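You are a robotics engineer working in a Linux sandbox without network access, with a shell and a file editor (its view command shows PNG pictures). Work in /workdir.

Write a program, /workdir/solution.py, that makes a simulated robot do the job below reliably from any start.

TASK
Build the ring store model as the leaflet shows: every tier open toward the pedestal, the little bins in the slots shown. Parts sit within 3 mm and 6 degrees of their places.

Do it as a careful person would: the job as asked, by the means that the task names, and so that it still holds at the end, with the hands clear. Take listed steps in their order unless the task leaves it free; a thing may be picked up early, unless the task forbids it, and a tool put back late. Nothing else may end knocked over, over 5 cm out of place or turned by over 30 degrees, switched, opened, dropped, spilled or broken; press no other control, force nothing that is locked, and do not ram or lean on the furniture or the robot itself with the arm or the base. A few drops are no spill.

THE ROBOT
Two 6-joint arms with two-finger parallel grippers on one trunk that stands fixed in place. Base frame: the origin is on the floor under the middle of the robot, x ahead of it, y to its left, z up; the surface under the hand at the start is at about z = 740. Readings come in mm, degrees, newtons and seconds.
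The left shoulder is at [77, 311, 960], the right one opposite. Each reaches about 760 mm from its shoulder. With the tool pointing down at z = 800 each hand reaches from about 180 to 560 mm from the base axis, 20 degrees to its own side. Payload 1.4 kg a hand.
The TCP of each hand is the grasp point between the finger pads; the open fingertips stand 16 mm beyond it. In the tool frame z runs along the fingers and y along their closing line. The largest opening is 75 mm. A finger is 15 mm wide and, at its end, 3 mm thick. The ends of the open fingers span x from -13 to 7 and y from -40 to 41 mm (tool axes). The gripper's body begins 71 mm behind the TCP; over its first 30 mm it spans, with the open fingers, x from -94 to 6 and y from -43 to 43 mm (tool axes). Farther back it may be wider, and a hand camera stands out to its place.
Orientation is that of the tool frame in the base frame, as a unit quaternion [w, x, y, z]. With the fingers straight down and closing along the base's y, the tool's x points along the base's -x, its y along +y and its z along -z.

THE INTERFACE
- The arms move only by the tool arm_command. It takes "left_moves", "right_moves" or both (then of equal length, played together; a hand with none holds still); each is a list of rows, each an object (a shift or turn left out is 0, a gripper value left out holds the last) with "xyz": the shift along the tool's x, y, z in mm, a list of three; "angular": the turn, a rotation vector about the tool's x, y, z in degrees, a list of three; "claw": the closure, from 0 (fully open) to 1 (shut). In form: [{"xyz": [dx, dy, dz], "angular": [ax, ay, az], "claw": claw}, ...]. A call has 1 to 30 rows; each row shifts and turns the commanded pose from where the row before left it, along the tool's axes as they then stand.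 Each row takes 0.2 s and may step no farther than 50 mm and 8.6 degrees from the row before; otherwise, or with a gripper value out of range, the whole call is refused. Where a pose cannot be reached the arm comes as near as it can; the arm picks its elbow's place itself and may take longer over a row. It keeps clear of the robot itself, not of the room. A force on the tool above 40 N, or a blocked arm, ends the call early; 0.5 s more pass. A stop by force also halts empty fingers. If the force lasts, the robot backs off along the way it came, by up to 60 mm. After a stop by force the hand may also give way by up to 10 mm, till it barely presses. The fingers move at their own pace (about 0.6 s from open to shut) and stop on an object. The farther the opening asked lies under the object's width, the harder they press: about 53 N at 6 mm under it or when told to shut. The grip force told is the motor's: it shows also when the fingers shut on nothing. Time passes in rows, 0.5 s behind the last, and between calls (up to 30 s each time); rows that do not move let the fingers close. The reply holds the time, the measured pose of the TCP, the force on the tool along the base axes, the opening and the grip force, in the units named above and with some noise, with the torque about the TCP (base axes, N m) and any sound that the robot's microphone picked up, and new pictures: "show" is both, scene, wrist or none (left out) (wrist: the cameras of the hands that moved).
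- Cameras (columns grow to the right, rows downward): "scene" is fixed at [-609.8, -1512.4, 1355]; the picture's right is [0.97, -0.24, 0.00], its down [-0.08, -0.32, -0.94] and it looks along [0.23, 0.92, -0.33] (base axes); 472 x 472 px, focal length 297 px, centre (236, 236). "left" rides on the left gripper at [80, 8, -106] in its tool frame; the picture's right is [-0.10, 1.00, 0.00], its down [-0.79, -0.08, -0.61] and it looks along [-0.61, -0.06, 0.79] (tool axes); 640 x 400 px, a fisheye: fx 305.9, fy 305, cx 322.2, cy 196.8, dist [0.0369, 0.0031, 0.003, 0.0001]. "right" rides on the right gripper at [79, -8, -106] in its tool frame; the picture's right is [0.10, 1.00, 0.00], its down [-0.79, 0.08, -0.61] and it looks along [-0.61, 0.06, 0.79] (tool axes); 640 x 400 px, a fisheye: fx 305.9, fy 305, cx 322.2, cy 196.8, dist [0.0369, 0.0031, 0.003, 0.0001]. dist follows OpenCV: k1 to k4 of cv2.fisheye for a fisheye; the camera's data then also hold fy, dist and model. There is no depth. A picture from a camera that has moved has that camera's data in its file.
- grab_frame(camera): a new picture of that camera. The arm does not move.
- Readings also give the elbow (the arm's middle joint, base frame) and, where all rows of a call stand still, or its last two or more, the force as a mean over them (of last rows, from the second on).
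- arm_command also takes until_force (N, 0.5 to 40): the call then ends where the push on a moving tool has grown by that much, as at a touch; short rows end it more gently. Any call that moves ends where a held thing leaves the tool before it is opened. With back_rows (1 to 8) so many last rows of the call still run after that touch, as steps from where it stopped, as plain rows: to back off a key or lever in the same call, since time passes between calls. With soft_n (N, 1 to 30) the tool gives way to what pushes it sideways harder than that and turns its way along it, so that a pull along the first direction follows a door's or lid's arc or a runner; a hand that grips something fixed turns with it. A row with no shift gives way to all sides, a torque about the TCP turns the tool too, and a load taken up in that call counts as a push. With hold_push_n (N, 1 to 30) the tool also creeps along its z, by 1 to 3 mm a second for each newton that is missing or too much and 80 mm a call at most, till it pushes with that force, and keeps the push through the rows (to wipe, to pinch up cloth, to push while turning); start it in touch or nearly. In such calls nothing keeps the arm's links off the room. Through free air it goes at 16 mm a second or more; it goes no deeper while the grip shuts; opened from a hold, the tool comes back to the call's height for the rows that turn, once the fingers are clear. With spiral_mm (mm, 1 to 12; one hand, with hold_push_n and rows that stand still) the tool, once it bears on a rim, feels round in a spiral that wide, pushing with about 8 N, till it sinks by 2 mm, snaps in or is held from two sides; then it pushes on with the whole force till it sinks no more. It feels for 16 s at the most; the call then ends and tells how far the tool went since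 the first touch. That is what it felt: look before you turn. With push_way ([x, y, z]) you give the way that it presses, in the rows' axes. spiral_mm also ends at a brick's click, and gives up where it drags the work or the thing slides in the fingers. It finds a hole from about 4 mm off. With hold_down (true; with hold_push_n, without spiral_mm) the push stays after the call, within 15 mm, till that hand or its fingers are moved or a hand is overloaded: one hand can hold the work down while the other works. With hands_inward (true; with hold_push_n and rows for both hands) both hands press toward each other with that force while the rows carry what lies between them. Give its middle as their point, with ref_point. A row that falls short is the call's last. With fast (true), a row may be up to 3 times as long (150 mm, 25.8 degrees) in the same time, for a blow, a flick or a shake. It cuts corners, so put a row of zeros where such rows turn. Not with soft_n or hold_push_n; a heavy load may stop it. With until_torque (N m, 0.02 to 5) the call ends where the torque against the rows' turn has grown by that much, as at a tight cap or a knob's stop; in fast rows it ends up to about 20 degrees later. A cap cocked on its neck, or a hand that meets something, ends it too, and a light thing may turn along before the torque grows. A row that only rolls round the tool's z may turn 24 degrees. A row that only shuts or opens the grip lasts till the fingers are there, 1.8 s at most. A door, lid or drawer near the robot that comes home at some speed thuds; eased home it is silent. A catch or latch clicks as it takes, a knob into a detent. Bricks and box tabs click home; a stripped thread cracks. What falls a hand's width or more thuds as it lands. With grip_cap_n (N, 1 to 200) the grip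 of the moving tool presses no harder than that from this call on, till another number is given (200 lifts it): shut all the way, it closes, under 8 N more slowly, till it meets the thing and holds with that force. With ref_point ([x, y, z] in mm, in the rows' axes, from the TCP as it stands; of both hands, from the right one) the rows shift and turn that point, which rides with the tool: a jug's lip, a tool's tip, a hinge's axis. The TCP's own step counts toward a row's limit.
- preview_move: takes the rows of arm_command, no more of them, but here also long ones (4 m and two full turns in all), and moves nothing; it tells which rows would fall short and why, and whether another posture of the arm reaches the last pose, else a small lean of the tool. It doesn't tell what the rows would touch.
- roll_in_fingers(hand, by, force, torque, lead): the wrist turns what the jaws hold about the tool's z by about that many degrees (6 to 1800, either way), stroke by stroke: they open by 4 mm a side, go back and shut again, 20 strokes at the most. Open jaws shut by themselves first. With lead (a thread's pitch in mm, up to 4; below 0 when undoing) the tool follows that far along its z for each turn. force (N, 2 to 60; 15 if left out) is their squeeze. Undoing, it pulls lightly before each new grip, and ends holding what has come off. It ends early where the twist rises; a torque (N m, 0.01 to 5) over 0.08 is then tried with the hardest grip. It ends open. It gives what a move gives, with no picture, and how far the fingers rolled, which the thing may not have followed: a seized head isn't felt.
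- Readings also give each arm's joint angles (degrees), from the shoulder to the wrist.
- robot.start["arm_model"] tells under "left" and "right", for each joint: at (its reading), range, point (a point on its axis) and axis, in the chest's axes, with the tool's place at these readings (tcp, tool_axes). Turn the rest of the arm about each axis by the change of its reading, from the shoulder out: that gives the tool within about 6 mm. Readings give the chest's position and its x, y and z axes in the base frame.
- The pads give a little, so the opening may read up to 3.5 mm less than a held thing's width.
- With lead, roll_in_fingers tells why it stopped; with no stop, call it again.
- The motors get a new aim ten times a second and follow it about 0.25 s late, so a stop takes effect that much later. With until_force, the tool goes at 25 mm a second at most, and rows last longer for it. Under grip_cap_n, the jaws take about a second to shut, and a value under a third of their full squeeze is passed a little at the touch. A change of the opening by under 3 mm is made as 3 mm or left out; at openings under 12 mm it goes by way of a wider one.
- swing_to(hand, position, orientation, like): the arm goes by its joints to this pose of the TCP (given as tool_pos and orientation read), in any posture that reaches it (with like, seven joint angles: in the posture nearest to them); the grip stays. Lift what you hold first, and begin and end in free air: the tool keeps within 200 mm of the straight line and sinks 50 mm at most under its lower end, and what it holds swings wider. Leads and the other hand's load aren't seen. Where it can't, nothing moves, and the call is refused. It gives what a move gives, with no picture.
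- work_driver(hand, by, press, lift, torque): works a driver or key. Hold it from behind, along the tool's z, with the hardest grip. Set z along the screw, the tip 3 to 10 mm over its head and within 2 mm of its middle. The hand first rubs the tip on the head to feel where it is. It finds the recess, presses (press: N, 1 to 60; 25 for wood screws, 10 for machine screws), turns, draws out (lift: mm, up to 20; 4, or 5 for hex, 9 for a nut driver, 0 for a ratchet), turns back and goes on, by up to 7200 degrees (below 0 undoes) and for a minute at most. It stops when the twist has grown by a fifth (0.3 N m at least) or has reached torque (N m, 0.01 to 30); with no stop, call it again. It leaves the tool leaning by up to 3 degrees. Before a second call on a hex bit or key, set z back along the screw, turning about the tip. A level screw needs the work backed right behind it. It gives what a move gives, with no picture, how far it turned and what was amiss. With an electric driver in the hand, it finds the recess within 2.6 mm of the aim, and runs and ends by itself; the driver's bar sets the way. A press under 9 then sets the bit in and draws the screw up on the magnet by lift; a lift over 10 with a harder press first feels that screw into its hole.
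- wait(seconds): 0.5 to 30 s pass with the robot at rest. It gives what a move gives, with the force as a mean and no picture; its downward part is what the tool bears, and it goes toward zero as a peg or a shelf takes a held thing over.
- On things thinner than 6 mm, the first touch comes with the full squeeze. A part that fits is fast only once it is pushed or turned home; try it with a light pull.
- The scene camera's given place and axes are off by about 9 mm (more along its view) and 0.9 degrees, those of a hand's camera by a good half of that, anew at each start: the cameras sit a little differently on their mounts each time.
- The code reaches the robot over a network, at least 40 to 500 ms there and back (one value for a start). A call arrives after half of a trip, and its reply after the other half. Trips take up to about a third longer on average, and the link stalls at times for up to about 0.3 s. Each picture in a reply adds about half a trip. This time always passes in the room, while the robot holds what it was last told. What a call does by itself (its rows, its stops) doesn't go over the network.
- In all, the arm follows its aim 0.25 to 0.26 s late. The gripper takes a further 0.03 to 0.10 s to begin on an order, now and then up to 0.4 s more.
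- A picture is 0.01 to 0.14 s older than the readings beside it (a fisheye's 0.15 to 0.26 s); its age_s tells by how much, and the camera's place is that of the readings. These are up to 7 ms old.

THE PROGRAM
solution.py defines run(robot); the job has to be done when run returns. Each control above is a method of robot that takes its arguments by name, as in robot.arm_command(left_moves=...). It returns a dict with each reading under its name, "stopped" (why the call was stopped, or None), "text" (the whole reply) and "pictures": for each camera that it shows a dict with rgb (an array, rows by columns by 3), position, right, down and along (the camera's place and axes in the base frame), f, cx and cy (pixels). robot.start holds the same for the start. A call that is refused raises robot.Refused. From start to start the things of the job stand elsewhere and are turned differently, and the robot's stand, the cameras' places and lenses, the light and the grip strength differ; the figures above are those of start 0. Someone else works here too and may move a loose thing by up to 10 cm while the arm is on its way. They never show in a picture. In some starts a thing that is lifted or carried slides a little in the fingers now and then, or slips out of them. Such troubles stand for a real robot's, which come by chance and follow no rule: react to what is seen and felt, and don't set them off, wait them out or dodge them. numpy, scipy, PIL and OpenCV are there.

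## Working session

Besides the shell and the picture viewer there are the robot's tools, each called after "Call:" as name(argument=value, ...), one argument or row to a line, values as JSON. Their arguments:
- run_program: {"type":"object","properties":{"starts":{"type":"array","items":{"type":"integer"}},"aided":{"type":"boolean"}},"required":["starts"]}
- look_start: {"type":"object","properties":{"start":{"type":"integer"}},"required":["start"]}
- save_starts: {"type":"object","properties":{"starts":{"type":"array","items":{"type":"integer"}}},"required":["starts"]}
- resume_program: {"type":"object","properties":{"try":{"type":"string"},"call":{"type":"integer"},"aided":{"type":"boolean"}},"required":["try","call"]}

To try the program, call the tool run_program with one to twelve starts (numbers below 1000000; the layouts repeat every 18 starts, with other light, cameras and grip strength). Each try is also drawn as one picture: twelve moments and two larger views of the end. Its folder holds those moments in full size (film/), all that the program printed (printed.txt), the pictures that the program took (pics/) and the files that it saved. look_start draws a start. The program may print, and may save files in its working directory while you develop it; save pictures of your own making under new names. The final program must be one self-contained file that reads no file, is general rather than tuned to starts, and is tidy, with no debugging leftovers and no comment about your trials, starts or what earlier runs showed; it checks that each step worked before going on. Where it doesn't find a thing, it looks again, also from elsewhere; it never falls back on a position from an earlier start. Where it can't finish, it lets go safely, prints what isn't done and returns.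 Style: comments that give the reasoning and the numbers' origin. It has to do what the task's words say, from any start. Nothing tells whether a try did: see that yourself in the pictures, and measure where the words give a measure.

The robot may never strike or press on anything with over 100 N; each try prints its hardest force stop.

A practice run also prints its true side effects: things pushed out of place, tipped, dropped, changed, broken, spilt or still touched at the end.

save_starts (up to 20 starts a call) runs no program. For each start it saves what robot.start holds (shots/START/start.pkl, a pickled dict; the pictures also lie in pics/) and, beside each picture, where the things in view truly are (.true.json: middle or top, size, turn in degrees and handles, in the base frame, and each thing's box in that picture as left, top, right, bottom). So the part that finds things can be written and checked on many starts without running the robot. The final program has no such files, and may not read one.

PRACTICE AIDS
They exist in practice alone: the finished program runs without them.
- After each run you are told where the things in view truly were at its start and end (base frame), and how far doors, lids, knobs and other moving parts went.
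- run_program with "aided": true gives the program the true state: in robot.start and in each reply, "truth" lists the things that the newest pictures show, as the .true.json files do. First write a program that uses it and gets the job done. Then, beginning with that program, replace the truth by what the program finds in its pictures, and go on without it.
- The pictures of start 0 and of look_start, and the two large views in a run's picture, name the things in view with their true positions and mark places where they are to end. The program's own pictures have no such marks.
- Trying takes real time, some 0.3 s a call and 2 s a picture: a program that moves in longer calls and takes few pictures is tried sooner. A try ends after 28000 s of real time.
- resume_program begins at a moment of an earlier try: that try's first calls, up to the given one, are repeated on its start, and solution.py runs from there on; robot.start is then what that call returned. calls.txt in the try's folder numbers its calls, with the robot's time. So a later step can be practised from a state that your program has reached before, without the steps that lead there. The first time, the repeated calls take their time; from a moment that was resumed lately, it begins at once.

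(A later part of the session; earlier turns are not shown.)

```bash
cd /workdir && cat src/30_vision.py src/40_arm.py
```

```text
# ---------------------------------------------------------------------------
# Pictures, and fitting the shapes' edges to them
# ---------------------------------------------------------------------------

# Weights of red, green and blue that bring out each colour and leave grey at zero.
TINTS = {"blue": (-0.5, -0.5, 1), "orange": (1, -0.8, -0.2), "yellow": (-0.7, 1.7, -1)}


class Picture:
    """A hand camera's fisheye picture, with the arm's state when it was taken."""

    def __init__(self, arm):
        data = arm.reply["pictures"][arm.name]
        self.arm, self.q, self.lag = arm, arm.q, arm.aim - arm.q
        self.pose = arm.camera_pose(self.q, self.lag, arm.errors)
        self.cover = [finger_shape(round(arm.width)), HAND_BODY]
        self.maps = {}
        self.focal = np.array([data["f"], data["fy"]])
        self.centre = np.array([data["cx"], data["cy"]])
        self.dist = np.asarray(data["dist"])
        self.rgb = cv2.GaussianBlur(np.asarray(data["rgb"], np.float32), (0, 0), 0.6)
        # Most of a picture is plain, so the smaller steps between neighbours measure its grain.
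        steps = np.diff(cv2.blur(self.rgb[:200, 100:-100], (1, 3)), axis=1)
        self.grain = max(np.percentile(np.sqrt((steps ** 2).mean(2)), 35), 0.3)

    @property
    def hand(self):
        return self.pose @ inverse(self.arm.eye)

    def bulge(self, angle):
        a, (k1, k2, k3, k4) = angle * angle, self.dist
        return 1 + a * (k1 + a * (k2 + a * (k3 + a * k4)))

    def project(self, points):
        seen = apply(inverse(self.pose), points)
        off = np.hypot(seen[..., 0], seen[..., 1]) + 1e-9
        angle = np.arctan2(off, seen[..., 2])
        return self.centre + self.focal * seen[..., :2] * (angle * self.bulge(angle) / off)[..., None]

    def inside(self, pixels):
        height, width = self.rgb.shape[:2]
        u, v = pixels[..., 0], pixels[..., 1]
        # The lens's circle of 345 px cuts off the corners.
        return ((u > 4) & (u < width - 5) & (v > 4) & (v < height - 5)
                & (np.linalg.norm(pixels - self.centre, axis=-1) < 335))

    def sample(self, pixels):
        pixels = pixels.astype(np.float32)
        return cv2.remap(self.rgb, pixels[..., 0], pixels[..., 1], cv2.INTER_LINEAR, borderMode=cv2.BORDER_REPLICATE)

    def shows(self, points, others=()):
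        """Which points lie in the picture and behind neither the hand nor the others."""
        shown = self.inside(self.project(points))
        if not shown.any():
            return shown
        # Only things near the bundle of rays need a closer look.
        eye, middle = self.pose[:3, 3], points[shown].mean(0)
        spread, way = np.linalg.norm(points[shown] - middle, axis=1).max(), middle - eye
        for shape, T in [*((shape, self.hand) for shape in self.cover), *others]:
            to = apply(T, shape.centre) - eye
            off = to - way * min(max(to @ way / (way @ way), 0), 1)
            if off @ off > (spread + shape.radius) ** 2:
                continue
            back = inverse(T)
            shown[shown] = ~shape.hides(apply(back, eye), apply(back, points[shown]), 0.6)
        return shown

    def lines(self, tint, blur):
        """The picture's edges in one tint, as vectors at twice their angle, so that clutter cancels when blurred."""
        if (tint, blur) not in self.maps:
            light = self.rgb.mean(2) + 10
            if tint == "grey":
                shade, faint = np.log(light), 0.02
            else:
                shade, faint = self.rgb @ np.float32(TINTS[tint]) / light, 0.03
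                shade = (shade - np.median(shade) - 0.05).clip(0)
            shade = cv2.GaussianBlur(shade, (0, 0), 0.7)
            down, right = np.gradient(shade)
            noise = self.grain / cv2.blur(light, (9, 9))
            vectors = np.dstack([down * down - right * right, -2 * down * right])
            vectors /= (down * down + right * right + faint ** 2 + noise ** 2)[..., None]
            self.maps[tint, blur] = cv2.GaussianBlur(vectors, (0, 0), blur)
        return self.maps[tint, blur]


class Edges:
    """The edge points of placed shapes (pairs of shape and pose) that a picture should show."""

    def __init__(self, picture, items, others=()):
        found = []
        for n, (shape, T) in enumerate(items):
            i, outward = shape.showing(apply(inverse(T), picture.pose[:3, 3]))
            keep = picture.shows(apply(T, shape.points[i] + 0.25 * outward), [*items[:n], *items[n + 1:], *others])
            i, R = i[keep], T[:3, :3].T
            found.append((apply(T, shape.points[i]), shape.tangents[i] @ R, outward[keep] @ R, shape.kinds[i]))
        self.picture = picture
        self.points, self.tangents, outward, self.kinds = map(np.concatenate, zip(*found))
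        self.pixels = picture.project(self.points)
        self.along = unit(picture.project(self.points + 0.2 * self.tangents) - self.pixels)
        across = self.along[:, ::-1] * [-1, 1]
        out = np.sum((picture.project(self.points + 0.2 * outward) - self.pixels) * across, 1)
        self.across = across * np.where(out < 0, -1, 1)[:, None]

    def __len__(self):
        return len(self.points)

    def peaks(self, reach):
        """Across each edge point, every half pixel within reach: where an edge lies and how strong it is."""
        offsets = np.arange(-reach - 2.5, reach + 2.6, 0.5)
        line = self.pixels[:, None] + offsets[None, :, None] * self.across[:, None]
        profile = sum(self.picture.sample(line + a * self.along[:, None]) for a in (-1.5, 0, 1.5)) / 3
        step = profile[:, 5:-3] - profile[:, 3:-5]
        y = profile @ np.float32([0.7, 0.7, -1.1])
        ridge = (y[:, 3:-5] + y[:, 4:-4] + y[:, 5:-3]) / 3 - (y[:, :-8] + y[:, 8:]) / 2
        kinds = self.kinds[:, None]
        strength = np.where(kinds == YELLOW, ridge, np.where(kinds == BLUE, (step[..., 0] - step[..., 2]) / 2,
                                                             np.sqrt((step * step).mean(2)))).clip(0)
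        a, b, c = strength[:, :-2], strength[:, 1:-1], strength[:, 2:]
        peak = (b > a) & (b >= c)
        where = offsets[5:-5] + np.where(peak, 0.25 * (a - c) / np.minimum(a - 2 * b + c, -1e-6), 0)
        b = np.where(peak, b, 0)
        # A peak counts as far as it stands out of the grain and compares with the strongest near it.
        worth = b ** 2 / (b ** 2 + (4 * self.picture.grain) ** 2) * np.sqrt(b / (b.max(1, keepdims=True) + 1e-6))
        return where, worth

    def slopes(self, frame):
        """Pixels across each edge per mm and degree that the shapes move in the frame's axes."""
        G = np.stack([np.sum((self.picture.project(self.points + 0.05 * axis) - self.pixels) * self.across, 1)
                      for axis in frame[:3, :3].T], 1) / 0.05
        return np.hstack([G, np.cross(apply(inverse(frame), self.points), G) * RAD])


Fit = namedtuple("Fit", "move score count information")


def track(picture, items, others, frame, slack, reaches=(6, 3, 2)):
    """Moves the items as one body onto the picture's edges.

    `slack` is how far they may be off (mm and degrees, in the frame's axes).
    The score is the share of their edge points that the picture confirms.
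    """
    prior = np.diag(1 / np.asarray(slack, float) ** 2)
    x, move = np.zeros(6), np.eye(4)
    for reach in reaches:
        edges = Edges(picture, [(shape, move @ T) for shape, T in items], others)
        if len(edges) < 12:
            return Fit(np.eye(4), 0.0, 0, np.zeros((6, 6)))
        where, worth = edges.peaks(reach)
        J, step = edges.slopes(frame @ shift(*x[:3])), np.zeros(6)
        for width in np.geomspace(reach / 2, max(reach / 5, 0.6), 8):
            miss = where - (J @ step)[:, None]
            share = worth * np.exp(-0.5 * (miss / width) ** 2)
            total = share.sum(1)
            miss = (share * miss).sum(1) / (total + 1e-9)
            weight = total / (total + 0.15) / (2 * width) ** 2
            information = (J.T * weight) @ J
            step += np.linalg.solve(information + prior, (J.T * weight) @ miss - prior @ (x + step))
        x += step
        move = frame @ from_vector(x) @ inverse(frame)
    return Fit(move, float(np.mean(total / (total + 0.15))), len(edges), information)


def search(picture, items, others, frame, spans, steps):
    """The best move of the items on a grid of small shifts and turns; tracking alone can lock onto a wrong edge."""
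    edges = Edges(picture, items, others)
    if len(edges) < 12:
        return np.eye(4), 0.0
    grid = np.stack(np.meshgrid(*[np.arange(-a, a + 1e-6, b) for a, b in zip(spans, steps)]), -1).reshape(-1, 6)
    some = slice(None, None, 1 + len(edges) // 250)
    offsets = grid.astype(np.float32) @ edges.slopes(frame)[some].T.astype(np.float32)
    reach = int(min(np.abs(offsets).max() + 3, 45))
    worth = edges.peaks(reach)[1][some].astype(np.float32)
    table = np.minimum(6 * cv2.GaussianBlur(worth, (0, 0), 2.4, sigmaY=0.01), 1)
    table -= 0.5 * table.mean(1, keepdims=True)
    columns = np.clip(np.rint((offsets + reach) * 2).astype(int), 0, table.shape[1] - 1)
    scores = table[np.arange(len(table)), columns].mean(1)
    return frame @ from_vector(grid[scores.argmax()]) @ inverse(frame), float(scores.max())


# ---------------------------------------------------------------------------
# The arms
# ---------------------------------------------------------------------------

# Link lengths and joint ranges are those of robot.start["arm_model"]; its third joint is fixed.
SIDES = {"left": 1, "right": -1}
UPPER_ARM, FOREARM, FOREARM_BEND = 264.0, np.hypot(245, 60), np.arctan2(60, 245) / RAD
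JOINT_LOW = np.array([-148, -88, 2, -88, 2, -118.0])
JOINT_HIGH = np.array([173, 118, 175, 88, 178, 118.0])
WRIST_TO_TCP = np.array([44, 0, 166.3])
CAMERA_MOUNTS = {"left": from_vector([79.39, 8.05, -106.06, -28.47, -31.33, 91.73]),
                 "right": from_vector([79.48, -7.88, -107.52, -30.59, -27.7, 81.06])}
OPEN = 75.0
# Degrees by which friction keeps each joint behind its command (measured in free air).
FRICTION_LAG = np.array([0.3, 1.2, 0.75, 0.65, 0.57, 0.6])
RUN_IN = np.array([0.6, 1.2, 1.2, 1.2, 0.8, 0.8])       # degrees of travel after which a joint slides steadily
SHOULDER = np.eye(6)[1]
HAND_BODY = Shape([box(-102, 13, -63, 63, -95, -54)], spacing=50)


def arm_frames(side, q):
    """Poses of the elbow, the wrist and the tool at these joint angles (or at each of a stack)."""
    q = np.moveaxis(q, -1, 0)
    shoulder = shift(60, 300 * side, 960) @ rot(2, -side * q[0]) @ shift(20, 0, 0) @ rot(1, q[1])
    elbow = shoulder @ shift(0, 0, UPPER_ARM) @ rot(1, q[2] - 90)
    wrist = elbow @ shift(245, 0, 60) @ rot(1, q[3])
    flange = wrist @ shift(74, 0, 0) @ rot(2, side * (q[4] - 90)) @ rot(0, -side * q[5]) @ rot(1, 90)
    return elbow, wrist, flange @ shift(*WRIST_TO_TCP)


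def tool_pose(side, q):
    return arm_frames(side, q)[2]


def joint_angles(side, T):
    """Joint angles (elbow up) for one tool pose or a stack of them; NaN out of reach."""
    R = T[..., :3, :3]
    x, y, z = np.moveaxis(T[..., :3, 3] - R @ WRIST_TO_TCP - [60, 300 * side, 960], -1, 0)
    turn = np.arctan2(y, x)
    c, s = np.cos(turn), np.sin(turn)

    def in_arm_plane(v):
        return c * v[..., 0] + s * v[..., 1], c * v[..., 1] - s * v[..., 0], v[..., 2]

    (zx, zy, zz), (_, yy, _), (_, xy, _) = (in_arm_plane(R[..., :, k]) for k in (2, 1, 0))
    dip, swing, roll = np.arctan2(-zz, zx), np.arcsin(np.clip(zy, -1, 1)), np.arctan2(xy, yy)
    out, up = np.hypot(x, y) - 20 - 74 * np.cos(dip), z + 74 * np.sin(dip)
    span = np.hypot(out, up)
    with np.errstate(invalid="ignore"):
        elbow = np.arccos((UPPER_ARM ** 2 + FOREARM ** 2 - span ** 2) / (2 * UPPER_ARM * FOREARM))
        rise = np.arccos((UPPER_ARM ** 2 + span ** 2 - FOREARM ** 2) / (2 * UPPER_ARM * span))
    q1, q2 = 90 - (np.arctan2(up, out) + rise) / RAD, 180 - elbow / RAD + FOREARM_BEND
    return np.stack([-side * turn / RAD, q1, q2, dip / RAD - q1 - q2 + 90, 90 + side * swing / RAD,
                     -side * roll / RAD], -1)


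def joint_room(q):
    """Degrees left to the nearest joint limit; the stretched elbow counts as one, 20 degrees early."""
    room = np.minimum(q - JOINT_LOW, JOINT_HIGH - q).min(-1)
    return np.nan_to_num(np.minimum(room, q[..., 2] - FOREARM_BEND - 20), nan=-99)


def hand_down(yaw, pitch=0.0, roll=0.0):
    """Fingers down, the camera on the side opposite to yaw; a pitch swings the camera down."""
    return rot(2, yaw) @ rot(1, -pitch) @ rot(0, roll) @ rot(1, 180)


class Setback(Exception):
    """A step went wrong in a way that another try may mend."""


class Failed(Exception):
    """The job cannot be finished."""


class Arm:
    """One arm, with a model of where its hand truly is.

    `errors` holds the joints' zero offsets (6), the share of a joint's lag behind
    its command that the link lags again (6), the camera's mount (6) and the
    shoulder's seat (6). `eye` is the camera's pose as seen from the fingers.
    """

    def __init__(self, robot, name):
        self.robot, self.name, self.side = robot, name, SIDES[name]
        self.errors = np.zeros(24)
        self.eye = CAMERA_MOUNTS[name]
        self.sag = np.zeros(6)      # the part of each joint's lag that is the same both ways
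        self.way = np.ones(6)       # the direction in which each joint ended the last run-in
        self.load = self.grasp = self.held = None       # the thing in the fingers, and its pose in the hand's frame
        self.read(robot.start)
        self.aim = self.q.copy()

    def read(self, reply):
        # Joint angles come in tenths of a degree; the tool's place, in tenths of a mm, refines them.
        q = np.delete(np.array(reply[self.name + "_joint angles"], float), 2)
        place = tool_pose(self.side, q)[:3, 3]
        J = np.array([tool_pose(self.side, q + 0.01 * e)[:3, 3] - place for e in np.eye(6)]).T / 0.01
        miss = reply[self.name + "_tool_pos"] - place
        self.q = q + J.T @ np.linalg.solve(J @ J.T + 4 * np.eye(3), miss)
        self.width = reply[self.name + "_gripper_width"]
        self.force = np.array(reply[self.name + "_contact_force"])
        self.reply = reply

    def seat(self, errors):
        middle = shift(60, 300 * self.side, 920)
        return middle @ from_vector(errors[18:]) @ inverse(middle)

    def camera_pose(self, q, lag, errors):
        tool = tool_pose(self.side, q + errors[:6] + errors[6:12] * lag)
        return self.seat(errors) @ tool @ CAMERA_MOUNTS[self.name] @ from_vector(errors[12:18])

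    def hand_at(self, q):
        return self.camera_pose(q, 0, self.errors) @ inverse(self.eye)

    @property
    def links(self):
        """The joint readings that would put the links where they are if no joint lagged."""
        return self.q + self.errors[6:12] * (self.aim - self.q)

    @property
    def hand(self):
        return self.hand_at(self.links)

    def joints_for(self, hand):
        """Readings at which the hand truly has this pose (or each of a stack)."""
        mount = CAMERA_MOUNTS[self.name] @ from_vector(self.errors[12:18])
        tool = inverse(self.seat(self.errors)) @ hand @ self.eye @ inverse(mount)
        return joint_angles(self.side, tool) - self.errors[:6]

    def command(self, aims, opening=None, look=False, **options):
        """Sends the arm through these joint aims, a row each; `look` takes a picture at the end."""
        rows, last = [], tool_pose(self.side, self.aim)
        for aim in aims:
            pose = tool_pose(self.side, aim)
            step = to_vector(inverse(last) @ pose)
            rows.append({"xyz": step[:3].tolist(), "angular": step[3:].tolist()})
            last = pose
        if opening is not None:
            rows[0]["claw"] = float(np.clip(1 - opening / OPEN, 0, 1))
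        # A picture is up to 0.26 s old, so the arm first stands still for two rows.
        rows += [{"xyz": [0, 0, 0]}] * 2 * look
        for i in range(0, len(rows), 30):
            if look and i + 30 >= len(rows):
                options["show"] = "wrist"
            self.read(self.robot.arm_command(**{self.name + "_moves": rows[i:i + 30]}, **options))
            if self.reply["stopped"] or "out of reach" in self.reply["text"]:
                why = self.reply["stopped"] or "a pose was out of reach"
                self.swing(self.q)
                raise Setback(f"the {self.name} arm fell short: {why}")
        self.aim = np.array(aims[-1])
        return Picture(self) if look else None

    def swing(self, q):
        """Rows count from the commanded pose, which is not known at the start or after a stop; a swing sets it."""
        T = tool_pose(self.side, q)
        x, y, z, w = Rotation.from_matrix(T[:3, :3]).as_quat()
        self.aim = q.copy()
        self.read(self.robot.swing_to(hand=self.name, position=T[:3, 3].tolist(), orientation=[w, x, y, z],
                                      like=np.insert(self.q, 2, 0).tolist()))

    def grip(self, opening, **options):
        return self.command([self.aim], opening, **options)

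    def lead(self, way):
        """How far ahead of each link its joint must be commanded to keep it moving this way."""
        return (self.sag + way * FRICTION_LAG) * (1 - self.errors[6:12])

    def leading(self, path, pace):
        """Aims along a path of joint readings at `pace` mm a row, each joint's command leading by its lag."""
        aims, q, aim = [], self.links, self.aim
        for goal in path:
            step = np.abs(goal - q)
            reach = np.linalg.norm(tool_pose(self.side, goal)[:3, 3] - tool_pose(self.side, q)[:3, 3])
            count = int(np.ceil(max(reach / pace, step.sum() / (0.25 * pace + 1), step.max() / (0.12 * pace + 1), 1)))
            lead = np.where(step > 0.03, self.lead(np.sign(goal - q)), aim - q)
            aims += [q + (goal - q) * (k + 1) / count + lead for k in range(count)]
            q, aim = goal, aims[-1]
        return aims

    def follow(self, path, pace=40.0, **options):
        return self.command(self.split(self.leading(path, pace)), **options)

    def split(self, aims):
        """Adds aims wherever a row would pass the limits of 50 mm and 8.6 degrees."""
        out, last = [], self.aim
        for aim in aims:
            step = to_vector(inverse(tool_pose(self.side, last)) @ tool_pose(self.side, aim))
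            count = int(max(np.linalg.norm(step[:3]) / 46, np.linalg.norm(step[3:]) / 8)) + 1
            out += [last + (aim - last) * (k + 1) / count for k in range(count)]
            last = aim
        return out

    def sunk(self, q, depth):
        """Joint readings at which the shoulder alone has taken the hand down by so many mm."""
        return q + SHOULDER * depth / (self.hand_at(q) - self.hand_at(q + SHOULDER))[2, 3]

    def column(self, hand, rise, step):
        """Joint readings from a hand pose straight up; where the arm's reach ends, the shoulder alone goes on."""
        heights, step = np.linspace(0, rise, int(np.ceil(rise / step)) + 1, retstep=True)
        path = self.joints_for(np.array([raised(hand, height) for height in heights]))
        if joint_room(path[0]) < -8:
            raise Setback(f"the {self.name} arm does not reach there")
        straight = np.logical_and.accumulate(joint_room(path) > 0).sum()
        for i in range(max(straight, 1), len(path)):
            path[i] = self.sunk(path[i - 1], -step)
        return path

    def lift(self, rise, **options):
        return self.follow(self.column(self.hand, rise, 8)[1:], 8, **options)

    def run_in(self, goal, rise, **options):
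        """Comes down to a pose from `rise` mm above it.

        Friction makes a joint's resting place depend on the side it came from, so
        every joint is first taken back far enough to arrive from a known side.
        """
        path = self.column(goal, rise, 4)[::-1]
        travel = path[-1] - path[0]
        self.way = np.where(np.abs(travel) > 0.25, np.sign(travel), self.way)
        self.way[1] = 1     # the shoulder always arrives sinking, so that going back lifts the hand
        back = self.way * np.maximum(RUN_IN - self.way * travel, 0)
        path -= back * np.linspace(1, -0.5, len(path)).clip(0)[:, None]
        aims = self.leading([path[0]], 15.0)[:-1] + [path[0] + self.lead(-self.way)] * 2
        return self.command(self.split(aims + list(path + self.lead(self.way))), **options)

    def line_up(self, goal, rise, within):
        """Runs in to a pose in free air until the joint readings put the hand within so many mm of it sideways."""
        for attempt in range(6):
            self.run_in(goal, 14 if attempt else rise)
            # The joints stick and slip, so that a later reading counts only in part.
            self.sag += (0.5 if attempt else 0.8) * (self.aim - self.q - self.sag - self.way * FRICTION_LAG)
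            high = self.hand[2, 3] - goal[2, 3]
            aside = gap(self.hand_at(self.sunk(self.links, high)), goal)
            if aside < within * (1 + attempt / 6) and abs(high) < 4:
                return

    def go_on(self, step, rows, **options):
        """Moves the joints on from a run-in. They keep their lead, so those that stand still are not jolted."""
        return self.command(self.split([self.aim + step * (k + 1) / rows for k in range(rows)]), **options)

    def lower(self, depth, **options):
        """Goes straight down from a run-in, as nearly as the shoulder can without turning back."""
        step = self.joints_for(raised(self.hand, -depth)) - self.links
        step[1] = max(step[1], 0)
        step *= depth / (self.hand - self.hand_at(self.links + step))[2, 3]
        return self.go_on(step, int(depth / 5) + 1, **options)

    def sink(self, depth, **options):
        """Goes down from a run-in by the shoulder alone: along an arc, but one that friction cannot alter."""
        return self.go_on(self.sunk(self.links, depth) - self.links, int(depth / 3) + 1, **options)
```

```bash
cd /workdir && cat src/50_find.py dev/hooks.py dev/dev.py dev/tright.py dev/sum.sh dev/replay.py dev/pics.py
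```

```text
# ---------------------------------------------------------------------------
# Finding things on the table
# ---------------------------------------------------------------------------

# For each kind: the tint in which it stands out, the grid (mm) and the turns that are tried.
Looks = namedtuple("Looks", "tint step yaws least")
LOOKS = {"base": Looks("yellow", 12, np.arange(0, 360, 6), 0.25),
         "leaflet": Looks("grey", 6, np.arange(-15, 15.1, 1.5), 0.35),
         "bin": Looks("blue", 5, np.arange(0, 180, 12), 0.45),
         "beam": Looks("orange", 10, np.arange(0, 360, 6), 0.42),
         "figure": Looks("orange", 5, np.arange(0, 360, 12), 0.28),
         "tier": Looks("grey", 4, np.arange(0, 360, 9), 0.25),
         "sign": Looks("grey", 4, np.arange(0, 180, 9), 0.45),
         "pedestal": Looks("grey", 3, np.zeros(1), 0.35)}
LOOKS = {kind: LOOKS.get(kind) or LOOKS[rest.part]._replace(yaws=np.arange(0, 360, 9)) for kind, rest in RESTS.items()}


@lru_cache(maxsize=None)
def outlines(kind, elevation):
    """For views from every 10 degrees round a shape: 90 of the edge points that show."""
    shape, rows = SHAPES[kind], []
    for azimuth in range(0, 360, 10):
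        i = shape.showing(shape.centre + (rot(2, azimuth) @ rot(1, -elevation))[:3, 0] * 300)[0]
        if kind == "base":
            i = i[shape.kinds[i] == YELLOW]
        rows.append(i[np.linspace(0, len(i) - 1, 90).astype(int)] if len(i) else np.zeros(90, int))
    return np.array(rows)


def sweep(picture, kind, spots, yaws):
    """How well the picture's edges fit the kind standing at each spot and turned by each yaw."""
    shape, looks, eye = SHAPES[kind], LOOKS[kind], picture.pose[:3, 3]
    lines = picture.lines(looks.tint, 0.4 * looks.step)
    turns = np.array([rot(2, yaw)[:3, :3].T for yaw in yaws])
    scores = np.zeros((len(spots), len(yaws)))
    # Within a tile of 10 by 10 spots, the picture of each point moves in proportion.
    tiles = np.unique((spots - spots.min(0)) // (10 * looks.step), axis=0, return_inverse=True)[1].ravel()
    for tile in range(tiles.max() + 1):
        middle = spots[tiles == tile].mean(0)
        x, y, z = unit(eye - middle - [0, 0, shape.centre[2]])
        views = outlines(kind, 15 * round(np.arcsin(z) / RAD / 15))
        i = views[np.rint((np.arctan2(y, x) / RAD - yaws) / 10).astype(int) % 36]
        points = shape.points[i] @ turns + middle
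        pixels = picture.project(points)
        u, v = np.moveaxis(unit(picture.project(points + shape.tangents[i] @ turns) - pixels), -1, 0)
        expected = np.stack([u * u - v * v, 2 * u * v], -1)
        # Edges along the commonest direction and the rest must both fit, else the table's edge would do.
        along = np.sum(expected * unit(expected.mean(1, keepdims=True)), -1, keepdims=True) > 0
        weights = [expected * part / (part.sum(1, keepdims=True) + 1) for part in (along, ~along)]
        weights = np.stack(weights, -1).reshape(len(yaws), -1, 2).astype(np.float32)
        slopes = np.stack([picture.project(points + axis) - pixels for axis in np.eye(3)[:2]]).reshape(2, -1)
        where = (spots[tiles == tile] - middle)[:, :2].astype(np.float32) @ slopes.astype(np.float32)
        where += pixels.ravel().astype(np.float32)
        found = cv2.remap(lines, where.reshape(len(where), -1, 2), None, cv2.INTER_NEAREST)
        both = found.reshape(len(where), len(yaws), -1).transpose(1, 0, 2) @ weights
        scores[tiles == tile] = np.sqrt(both.clip(0).prod(-1)).T
    return scores


def grid(low, high, step, z):
    x, y = np.meshgrid(*[np.arange(a, b + 1e-6, step) for a, b in zip(low, high)])
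    return np.stack([x.ravel(), y.ravel(), np.full(x.size, z)], 1)


def guesses(picture, kind, spots, yaws, count):
    """The best distinct poses of a sweep, with their scores."""
    scores, found = sweep(picture, kind, spots, yaws), []
    step, period = LOOKS[kind].step, SYMMETRY.get(kind, 360)
    for _ in range(count):
        i, j = np.unravel_index(scores.argmax(), scores.shape)
        found.append((scores[i, j], upright(*spots[i], yaws[j])))
        near = np.linalg.norm(spots - spots[i], axis=1) < 4.5 * step
        scores[np.ix_(near, np.abs(wrap(yaws - yaws[j], period)) < 25)] = -1
    return found


def match(picture, kind, pose, others):
    """How well edges of the right direction lie where the thing should show them: 0 in clutter, 1 at best."""
    edges = Edges(picture, [(SHAPES[kind], pose)], others)
    if len(edges) < 12:
        return 0.0
    lines = picture.lines("grey" if RESTS[kind].part in ("base", "figure") else LOOKS[kind].tint, 0.7)
    found = cv2.remap(lines, edges.pixels[None].astype(np.float32), None, cv2.INTER_LINEAR)[0]
    u, v = edges.along.T
    return float(np.mean(found[:, 0] * (u * u - v * v) + found[:, 1] * 2 * u * v))


class Sighting:
    """A thing fitted to one picture, starting within `off` mm of where it is."""

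    def __init__(self, picture, kind, pose, others=(), off=5.0):
        shape, middle = SHAPES[kind], shift(*SHAPES[kind].centre)
        turn = 0.01 if kind == "pedestal" else off / shape.radius / RAD
        # Far off, it is the camera that is not yet calibrated. A fallen part may lie aslant.
        reaches, tilt = (20, 14, 9, 6, 4, 3, 2), 4 if off > 15 else 0.5 if kind == RESTS[kind].part else 3
        if off <= 15:
            spans, steps = (off, off, off / 2, 0, 0, turn), (off / 4, off / 4, off / 2, 1, 1, turn / 2)
            pose = search(picture, [(shape, pose)], others, pose @ middle, spans, steps)[0] @ pose
            reaches = (4, 3, 2)
        fit = track(picture, [(shape, pose)], others, pose @ middle, (off, off, off, tilt, tilt, turn), reaches)
        self.picture, self.score, self.count = picture, fit.score, fit.count
        self.match = match(picture, kind, fit.move @ pose, others)
        self.seen = inverse(picture.pose) @ fit.move @ pose
        # Besides the fit's own doubt: the arm's model holds to 0.7 mm and 0.2 degrees, and
        # a shape that is 0.4 mm too large or small seems nearer or farther.
        depth = apply(inverse(self.seen @ middle), [0, 0, 0]) * 0.4 / shape.radius
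        doubt = np.linalg.inv(fit.information + 1e-4 * np.eye(6)) + np.diag([0.5] * 3 + [0.04] * 3)
        doubt[:3, :3] += np.outer(depth, depth)
        self.weight = np.linalg.cholesky(np.linalg.inv(doubt)).T

    @property
    def pose(self):
        return self.picture.pose @ self.seen


def level_of(kind):
    return TABLE_Z + PLATE * (kind == "base")


def on_table(kind, pose):
    return upright(*pose[:2, 3], level_of(kind), yaw_of(pose))


class Thing:
    """A part, the base or the leaflet.

    `place` is where on the model it has been built in; `failed` lists the arms
    and grasps that went wrong; `lost` says that it has to be looked for again.
    """

    def __init__(self, kind, pose, sightings=()):
        self.kind, self.pose, self.sightings = kind, pose, list(sightings)
        self.place, self.failed, self.lost = None, [], False

    @property
    def shape(self):
        return SHAPES[self.kind]

    @property
    def part(self):
        return RESTS[self.kind].part

    @property
    def loose(self):
        return self.place is None and self.kind not in ("base", "leaflet")

    @property
    def item(self):
        return self.shape, self.pose

    @property
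    def match(self):
        """The sightings' mean match; a thing that few pictures confirm counts for less."""
        return sum(s.match for s in self.sightings) / (len(self.sightings) + 0.2)


# How far the entries of Arm.errors are expected to be off.
ERROR_SIZES = np.array([3.0] * 6 + [0.4] * 6 + [8.0] * 3 + [1.2] * 3 + [8.0] * 3 + [0.8] * 3)


def calibrate(arms, things, pictures):
    """Finds the arms' errors and the things' places that best explain all sightings of upright things."""
    owners, sightings = zip(*[(n, s) for n, thing in enumerate(things) for s in thing.sightings])
    cameras = [pictures.index(s.picture) for s in sightings]
    middles = np.array([shift(*things[n].shape.centre) for n in owners])
    seen = np.array([s.seen for s in sightings]) @ middles
    weights = np.array([s.weight for s in sightings])

    @lru_cache(maxsize=8)
    def camera_poses(errors):
        errors = np.reshape(errors, (-1, 24))
        return np.array([p.arm.camera_pose(p.q, p.lag, errors[arms.index(p.arm)]) for p in pictures])

    def places(x):
        return np.array([upright(a, b, level_of(t.kind), yaw) for t, (a, b, yaw) in zip(things, x[48:].reshape(-1, 3))])

    def misses(x):
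        E = inverse(places(x)[list(owners)] @ middles) @ camera_poses(tuple(x[:48]))[cameras] @ seen
        turn = (E[:, [2, 0, 1], [1, 2, 0]] - E[:, [1, 2, 0], [2, 0, 1]]) / 2 / RAD
        miss = np.einsum("nij,nj->ni", weights, np.hstack([E[:, :3, 3], turn]))
        # A sighting that misses by far is a wrong fit; it must not pull in proportion.
        miss /= (1 + np.sum(miss ** 2, 1, keepdims=True) / 16) ** 0.3
        return np.r_[miss.ravel(), x[:48] / np.tile(ERROR_SIZES, 2)]

    start = np.r_[arms[0].errors, arms[1].errors, np.ravel([[*t.pose[:2, 3], yaw_of(t.pose)] for t in things])]
    x = least_squares(misses, start, method="lm", ftol=1e-4, x_scale="jac").x
    arms[0].errors, arms[1].errors = x[:24], x[24:48]
    for thing, pose in zip(things, places(x)):
        thing.pose = pose
    for picture, pose in zip(pictures, camera_poses(tuple(x[:48]))):
        picture.pose = pose
    return misses(x)[:-48].reshape(-1, 6)


def sight_base(picture):
    """The base in a picture whose camera may be off by several degrees, or None."""
    found = guesses(picture, "base", grid((260, -360), (660, 360), 12, level_of("base")), LOOKS["base"].yaws, 3)
    sightings = [Sighting(picture, "base", pose, off=20) for score, pose in found if score > 0.06]
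    best = max(sightings, key=lambda s: s.score, default=None)
    # Right fits score 0.7 or more; a fit that is one tower off gets about 0.55.
    return best if best and best.score > 0.67 and best.count > 300 else None


def alike(kind, a, b, within):
    return gap(a, b) < 1.5 * within and abs(wrap(yaw_of(a) - yaw_of(b), SYMMETRY.get(kind, 360))) < 14


def clear_view(picture, kind, points, others=()):
    """Which points the picture shows from near enough and from well above; the leaflet is large and upright."""
    rays = picture.pose[:3, 3] - points
    good = (np.linalg.norm(rays, axis=1) < 550) & (unit(rays)[:, 2] > 0.4) | (kind == "leaflet")
    good[good] = picture.shows(points[good], others)
    return good


def sight_all(pictures, kind, pose, others, off):
    """Sightings of a thing in the (at most four) pictures that show the most of it, the nearest first."""
    shape = SHAPES[kind]
    points = apply(pose, shape.points[::len(shape.points) // 40])
    ranked = sorted(((clear_view(p, kind, points, others).mean(), np.linalg.norm(p.pose[:3, 3] - pose[:3, 3]), n)
                     for n, p in enumerate(pictures)), key=lambda view: -view[0] ** 2 / view[1])
    return [Sighting(pictures[n], kind, pose, others, off) for share, _, n in ranked[:4] if share > 0.4]


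def free_spots(spots, kind, known):
    """Spots where a thing of this kind could stand without running into a known one."""
    shape = SHAPES[kind]
    room = 0 if kind == "beam" else 0.8 * np.minimum(-shape.low, shape.high)[:2].min()
    for thing in known:
        local = apply(inverse(thing.pose), spots)[:, :2]
        if thing.kind != "beam":
            spots = spots[np.maximum(thing.shape.low[:2] - local, local - thing.shape.high[:2]).max(1) > room]
    return spots


def find(kind, count, pictures, known, low, high):
    """Up to `count` more things of a kind between two corners of the table."""
    shape, looks, others = SHAPES[kind], LOOKS[kind], [thing.item for thing in known]
    area, proposals = free_spots(grid(low, high, looks.step, TABLE_Z), kind, known), []
    # Each spot is tried in the four nearest pictures that show it.
    middles = area + shape.centre * UP
    ranges = np.array([np.where(clear_view(p, kind, middles), np.linalg.norm(middles - p.pose[:3, 3], axis=1), np.inf)
                       for p in pictures])
    for picture, near in zip(pictures, np.isfinite(ranges) & (ranges <= np.sort(ranges, 0)[:4][-1])):
        spots = area[near]
        # Only spots with edges about them are worth a sweep.
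        busy = cv2.blur(np.linalg.norm(picture.lines(looks.tint, 0.4 * looks.step), axis=2), (41, 41))
        u, v = picture.project(spots + shape.centre * UP).astype(int).T
        spots = spots[busy[v, u] > (0.05 if looks.tint == "grey" else 0.01)]
        if len(spots):
            proposals += [(*guess, picture) for guess in guesses(picture, kind, spots, looks.yaws, 3 * count + 2)]
    tried, found = [], []
    for _, pose, picture in sorted(proposals, key=lambda proposal: -proposal[0]):
        if len(tried) < 20 + 10 * count and not any(alike(kind, pose, other, looks.step) for other in tried):
            tried.append(pose)
            first = Sighting(picture, kind, pose, others, 1.2 * looks.step)
            if first.match > 0.8 * looks.least and not any(alike(kind, first.pose, t.pose, 6) for t in found):
                # A tier looks much the same when turned half round, so both ways compete.
                for turn in (0, 180) if kind == "tier" else (0,):
                    found.append(Thing(kind, on_table(kind, first.pose @ rot(2, turn))))
                    found[-1].sightings = sight_all(pictures, kind, found[-1].pose, others, 6) or [first][turn:]
    best = []
    for thing in sorted(found, key=lambda thing: -thing.match):
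        if len(best) < count and thing.match > looks.least and all(gap(thing.pose, t.pose) > 1.1 * shape.radius for t in best):
            best.append(thing)
    return best


def calibrate_eye(arm, pictures):
    """Finds where the fingers stand before the camera; only they stay sharp in the median of the pictures."""
    picture = copy(pictures[0])
    picture.rgb, picture.cover = np.median([p.rgb for p in pictures], 0), []
    picture.grain /= 2
    fingers, hand = finger_shape(round(OPEN)), picture.hand
    body = [(Shape([box(-102, 16, -70, 70, -95, -45)], spacing=50), hand)]
    hand = search(picture, [(fingers, hand)], body, hand, (12, 10, 12, 0, 0, 0), (1.5, 1, 1.5, 1, 1, 1))[0] @ hand
    fit = track(picture, [(fingers, hand)], body, hand, (3, 3, 3, 0.25, 0.25, 0.25), (4, 3, 2))
    arm.eye = inverse(fit.move @ hand) @ picture.pose
    return fit.score


def read_bin_plan(sightings):
    """The sticker's blue squares by level and tower, or None if no picture shows them all."""
    squares = np.array([[x, y, 0] for y in STICKER_ROWS for x in STICKER_COLUMNS])
    shades = []
    for sighting in sightings:
        points = apply(sighting.pose, squares)
        if clear_view(sighting.picture, "base", points).all():
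            rgb = sighting.picture.sample(sighting.picture.project(points)[None])[0]
            shades.append(rgb @ TINTS["blue"] / (rgb.mean(1) + 10))
    # Blue squares have a shade of 0.7 or more, white ones stay under 0.15 in any light.
    return (np.median(shades, 0) > 0.35).reshape(3, 3) if shades else None
# dev wrapper: logging, overlays, state saving
exec(open('/workdir/dev/dev.py').read())
LOG=open('log.txt','w'); IMS=[]; CALLS=[0]; T0=time.time()
def log(*a): print(*a,file=LOG,flush=True)
class Counting:
    def __init__(s,r): s.r=r; s.start=r.start; s.Refused=r.Refused
    def __getattr__(s,n):
        f=getattr(s.r,n)
        def g(**k):
            CALLS[0]+=1; r=f(**k); x=[l for l in r['text'].split('\n') if not l.startswith(('left_','right_','chest','t:','left j','right j','stops so far'))]
            if x: log('    call',CALLS[0],x)
            return r
        return g
def gname(arm,g):
    H=g.hand; return f"{arm.name[0].upper()}w{g.width}y{wrap(yaw_of(H@rot(1,180))):.0f}p{np.arcsin(-H[2,0])/RAD:.0f}{'' if np.allclose(H,g.pick) else 'S'}"
def wrapm(cls,name,after=None,before=None):
    f=getattr(cls,name)
    def g(s,*a,**k):
        b=before(s,*a,**k) if before else None
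        r=f(s,*a,**k)
        if after: after(s,r,b,*a,**k)
        return r
    setattr(cls,name,g)
def state(b):
    return dict(call=CALLS[0],steps=b.steps and [[tuple(p) for p in s] for s in b.steps],things=[(t.kind,t.pose,t.place,[]) for t in b.things],table=b.planner.table,
        arms=[{k:getattr(a,k) for k in('errors','eye','sag','way','aim')} for a in b.arms])
def restore(b,S):
    CALLS[0]=S['call']; b.steps=[[Place(*p) for p in s] for s in S['steps']]
    for k,T,p,f in S['things']: t=Thing(k,T); t.place,t.failed=p,f; b.things.append(t)
    b.base=b.things[0]; b.planner=Planner(b.arms,b.things,[Thing(p.kind,b.base.pose@p.pose) for s in b.steps for p in s]); b.planner.table=S['table']
    for a,d in zip(b.arms,S['arms']): a.__dict__.update(d)
NM=[0]
def flush():
    if IMS: os.makedirs('m',exist_ok=True); mosaic(IMS[-16:],4,f'm/{NM[0]:03d}.jpg'); IMS.clear()
def pre_carry(b,m):
    flush(); NM[0]=CALLS[0]; os.makedirs('st',exist_ok=True); pickle.dump(state(b),open(f'st/{CALLS[0]}.pkl','wb'))
    log(f"== call {CALLS[0]} real {time.time()-T0:.0f} {m.thing.kind} {to_vector(m.thing.pose)[[0,1,5]].round()} {gname(m.arm,m.grasp)} cost {m.cost:.1f} -> {m.place or to_vector(m.goal)[[0,1,5]].round()}")
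wrapm(Builder,'carry',before=pre_carry)
def shot(p,groups,text,crop='1.7'): IMS.append(label(draw(p,groups,crop,380),f'{CALLS[0]} {text}'))
REC=[]
def rec(b,p,tag,**k): REC.append(dict(tag=tag,call=p.call,given=p.given,h=p.arm.name,pose=p.pose,eye=p.arm.eye,w=p.arm.width,things=[(t.kind,t.pose,t.place) for t in b.things],**k))
_pi=Picture.__init__
def pinit(p,arm): _pi(p,arm); p.call=CALLS[0]; p.given=[round(float(x),1) for x in arm.reply['pictures'][arm.name]['position']]; p.width=arm.width
Picture.__init__=pinit
_sight=Builder.sight
def sight(b,p,t,off):
    old=t.pose; rec(b,p,'sight',i=b.things.index(t),off=off)
    try: return _sight(b,p,t,off)
    finally:
        m=match(p,t.kind,t.pose,b.items(t)); log(f'  sight {m:.2f} moved',to_vector(inverse(old)@t.pose)[[0,1,2,5]].round(1)); shot(p,[([t.item],b.items(t))],f'sight {m:.2f}','1.7' if m>.25 else '4')
Builder.sight=sight
LAST={}
def post_load(b,r,old,p,others): LAST['load']=(match(p,p.arm.load.kind,p.hand@p.arm.held,others),to_vector(p.arm.held@inverse(old))); rec(b,p,'load',i=b.things.index(p.arm.load),old=old,held=p.arm.held); r or shot(p,[([(p.arm.load.shape,p.hand@p.arm.held)],[])],f"load {LAST['load'][0]:.2f}",'2.5')
wrapm(Builder,'sight_load',post_load,lambda b,p,o:p.arm.held)
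_track=track
def track(*a,**k): LAST['fit']=_track(*a,**k); return LAST['fit']
def post_site(b,site,_,p,goal,others):
    score=LAST['fit'].score; built=[(t.shape,site@t.pose) for t in b.things if t.place or t is b.base]; a=p.arm; rec(b,p,'site',goal=goal,site=site); LAST['site']=site,score
    if a.load:
        rel=to_vector(inverse(site@goal)@others[0][1]).round(1); log(f"  {CALLS[0]} rel {rel} site {to_vector(inverse(goal)@site@goal)[:3].round(1)} {score:.2f} load {LAST['load'][0]:.2f} {LAST['load'][1][[0,2,4]].round(1)} f {a.force.round()}")
        shot(p,[(others,built),(built,others)],f'{rel[:3]}')
wrapm(Builder,'sight_site',post_site)
_offset=offset
def offset(k,g,T): LAST['off']=_offset(k,g,T),to_vector(inverse(g)@T); return LAST['off'][0]
def post_sits(b,r,_,p,t,goal):
    log('  sits',r,np.array(LAST['off'][0]).round(1),LAST['off'][1][[0,1,2,5]].round(1),f"site {LAST['site'][1]:.2f}"); shot(p,[([t.item],[(Shape([box(-900,900,-900,900,-900,900)],spacing=900),t.pose)])],f'done {r}','2.2')
wrapm(Builder,'sits',post_sits)
_print=print
def print(*a,**k):
    _print(*a,**k)
    if 'file' not in k: _print('!!',*a,file=LOG,flush=True)
wrapm(Arm,'grip',lambda a,r,_,o,**k:log('  grip',o,a.width,a.reply[a.name+'_finger_force']))
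def dev_run(robot,resume=None,then=None):
    b=Builder(Counting(robot))
    try:
        if resume: restore(b,pickle.load(open(resume,'rb')))
        else:
            b.survey(); log('survey',round(time.time()-T0),[(t.kind,round(t.match,2)) for t in b.things])
        (then or Builder.build)(b)
    except Exception as e:
        import traceback; log(traceback.format_exc()); print('EXC',repr(e))
    pickle.dump(REC,open('rec.pkl','wb')); flush(); print('calls',CALLS[0],'real',round(time.time()-T0),'missing',[p.name for s in b.steps for p in b.missing(s)][:3])
TRACE=[]
_cmd=Arm.command
def command(a,aims,opening=None,look=False,**k):
    e=dict(call=CALLS[0]+1,h=a.name,q0=a.q.copy(),aim0=a.aim.copy(),aims=np.array(aims),lag=a.sag.copy(),way=a.way.copy(),share=a.errors[6:12].copy(),load=a.load and a.load.kind,by=sys._getframe(1).f_code.co_name); TRACE.append(e)
    try: return _cmd(a,aims,opening,look,**k)
    finally: e.update(q=a.q.copy(),f=a.force.copy(),w=a.width)
Arm.command=command
_dev_run=dev_run
def dev_run(*a,**k):
    _dev_run(*a,**k); pickle.dump(TRACE,open('trace.pkl','wb'))
import os; os.environ["OMP_NUM_THREADS"]=os.environ["OPENBLAS_NUM_THREADS"]="1"
import glob,pickle,json,sys,os,time
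for _f in sorted(glob.glob('/workdir/src/[1-9]*.py')): exec(compile(open(_f).read(),_f,'exec'))
exec(open('/workdir/dev/draw.py').read())
class Fake:
    def __init__(s,r): s.start=r
def truth(s):
    th={}
    for f in glob.glob(f'/workdir/shots/{s%18}/pics/*.true.json'):
        for t in json.load(open(f))['things']: th[(t['name'],tuple(t['centre']))]=t
    out=[]
    for t in th.values():
        k=t['name'].split()[1]; T=upright(*t['centre'][:2],TABLE_Z+(PLATE if k=='base' else 0),t['yaw'])
        out.append((k,T@shift(0,5.5,0) if k=='tier' else T))
    return out
def loadsurvey(d):
    L=pickle.load(open(d+'/survey.pkl','rb')); st=pickle.load(open('/workdir/shots/0/start.pkl','rb')); arms={h:Arm(Fake(st),h) for h in SIDES}
    def pic(e):
        a=arms[e['h']]; a.q=e['q']; a.aim=e['q']+e['lag']; a.width=e['w']; a.reply={'pictures':{e['h']:e['pic']}}; return Picture(a)
    P=[pic(e) for e in L[2:]]
    for a in arms.values(): a.eyescore=calibrate_eye(a,[p for p in P if p.arm is a])
    return arms,P
SURV={int(d.split('start')[1]):d for d in sorted(glob.glob('/workdir/runs/*')) if os.path.exists(d+'/survey.pkl')}
def calibrated(s):
    arms,P=loadsurvey(SURV[s]); arms=list(arms.values()); S=[x for x in map(sight_base,P) if x]
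    base=Thing('base',on_table('base',max(S,key=lambda x:x.count).pose),S); m=calibrate(arms,[base],P); return arms,P,base,m
cv2.setNumThreads(1)
exec(open('/workdir/dev/dev.py').read())
STEPS=leaflet_steps([[1,0,1],[0,1,1],[1,1,1]])
def gname(m):
    H=m.grasp.hand; return f"{m.arm.name[0].upper()}w{m.grasp.width}p{np.arcsin(-H[2,0])/RAD:.0f}"
rng=np.random.default_rng(int(sys.argv[1]))
for kind,rest in RESTS.items():
    if kind==rest.part or not any(a in kind for a in sys.argv[2:] or ['']): continue
    s=rng.choice([0,2,4,9,10,11,12,13,17])
    st=pickle.load(open('/workdir/shots/0/start.pkl','rb')); arms=[Arm(Fake(st),h) for h in SIDES]
    things=[Thing(k,T) for k,T in pickle.load(open(f'/workdir/dev/lay{s}.pkl','rb'))]; base=things[0]; pl=Planner(arms,things,[Thing(p.kind,base.pose@p.pose) for st in STEPS for p in st]); t=time.time(); out=[]
    x=rng.choice([t for t in things if t.kind==rest.part]); x.kind=kind; x.pose=x.pose@rot(2,rng.uniform(0,360)); p0=x.pose[:2,3].round()
    for k in range(6):
        m=pl.righting(x)
        if m.cost==np.inf: out.append(f'FAIL pick {pl.picks(x).min():.1f}'); break
        out.append(f"{'' if m.thing is x else 'clear:'}{gname(m)}={m.cost:.1f}>{m.kind[len(m.thing.part):] or 'up'}"); m.thing.pose,m.thing.kind=m.goal,m.kind
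        if x.kind==x.part: break
    print(kind,s,p0,len(grasps_of(kind)),f'{time.time()-t:.0f}s',' | '.join(out),flush=True)
#!/bin/bash
# compact view of a run's log: $1 dir, $2 from call
awk -v c=${2:-0} -v e=${3:-99999} '/^== call/{on=($3>=c&&$3<=e)} on' /workdir/runs/$1/log.txt | sed 's/  */ /g; s/\[ /[/g; s/ \]/]/g' | cut -c1-170
exec(open('/workdir/dev/dev.py').read())
from PIL import Image
_st=pickle.load(open('/workdir/shots/0/start.pkl','rb'))
def recs(d): return pickle.load(open(f'/workdir/runs/{d}/rec.pkl','rb'))
@lru_cache(None)
def index(d): return [(f[:-5],np.array(json.load(open(f))['position']),int(os.path.basename(f).split('_')[0])) for f in glob.glob(f'/workdir/runs/{d}/pics/*t.json')]
def repic(d,e):
    f=min(index(d),key=lambda x:np.linalg.norm(x[1]-(e.get('given') or e['pose'][:3,3]))+(0 if 'given' in e else .5*abs(x[2]-e['call']*1.11)))[0]
    j=json.load(open(f+'.json')); a=Arm(Fake(_st),e['h']); a.eye=e['eye']; a.width=e['w']
    a.reply={'pictures':{e['h']:dict(j,rgb=np.array(Image.open(f+'.png').convert('RGB')))}}
    p=Picture(a); p.pose=e['pose']; return p
import glob,cv2,numpy as np,os,sys
d,a,cnt=sys.argv[1],int(sys.argv[2]),int(sys.argv[3]); sc=float(sys.argv[4]) if len(sys.argv)>4 else .75
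fs=sorted(glob.glob(f'/workdir/runs/{d}/pics/*t.png'),key=lambda f:int(os.path.basename(f).split('_')[0]))
sel=[f for f in fs if int(os.path.basename(f).split('_')[0])>=a][:cnt]; print([os.path.basename(f) for f in sel])
ims=[cv2.imread(f)[::-1,::-1] for f in sel]; c=min(3,len(ims)) if sc<1 else 2
while len(ims)%c: ims.append(ims[0]*0)
cv2.imwrite('/workdir/pics/a.png',cv2.resize(np.vstack([np.hstack(ims[i:i+c]) for i in range(0,len(ims),c)]),None,fx=sc,fy=sc,interpolation=cv2.INTER_AREA))
```

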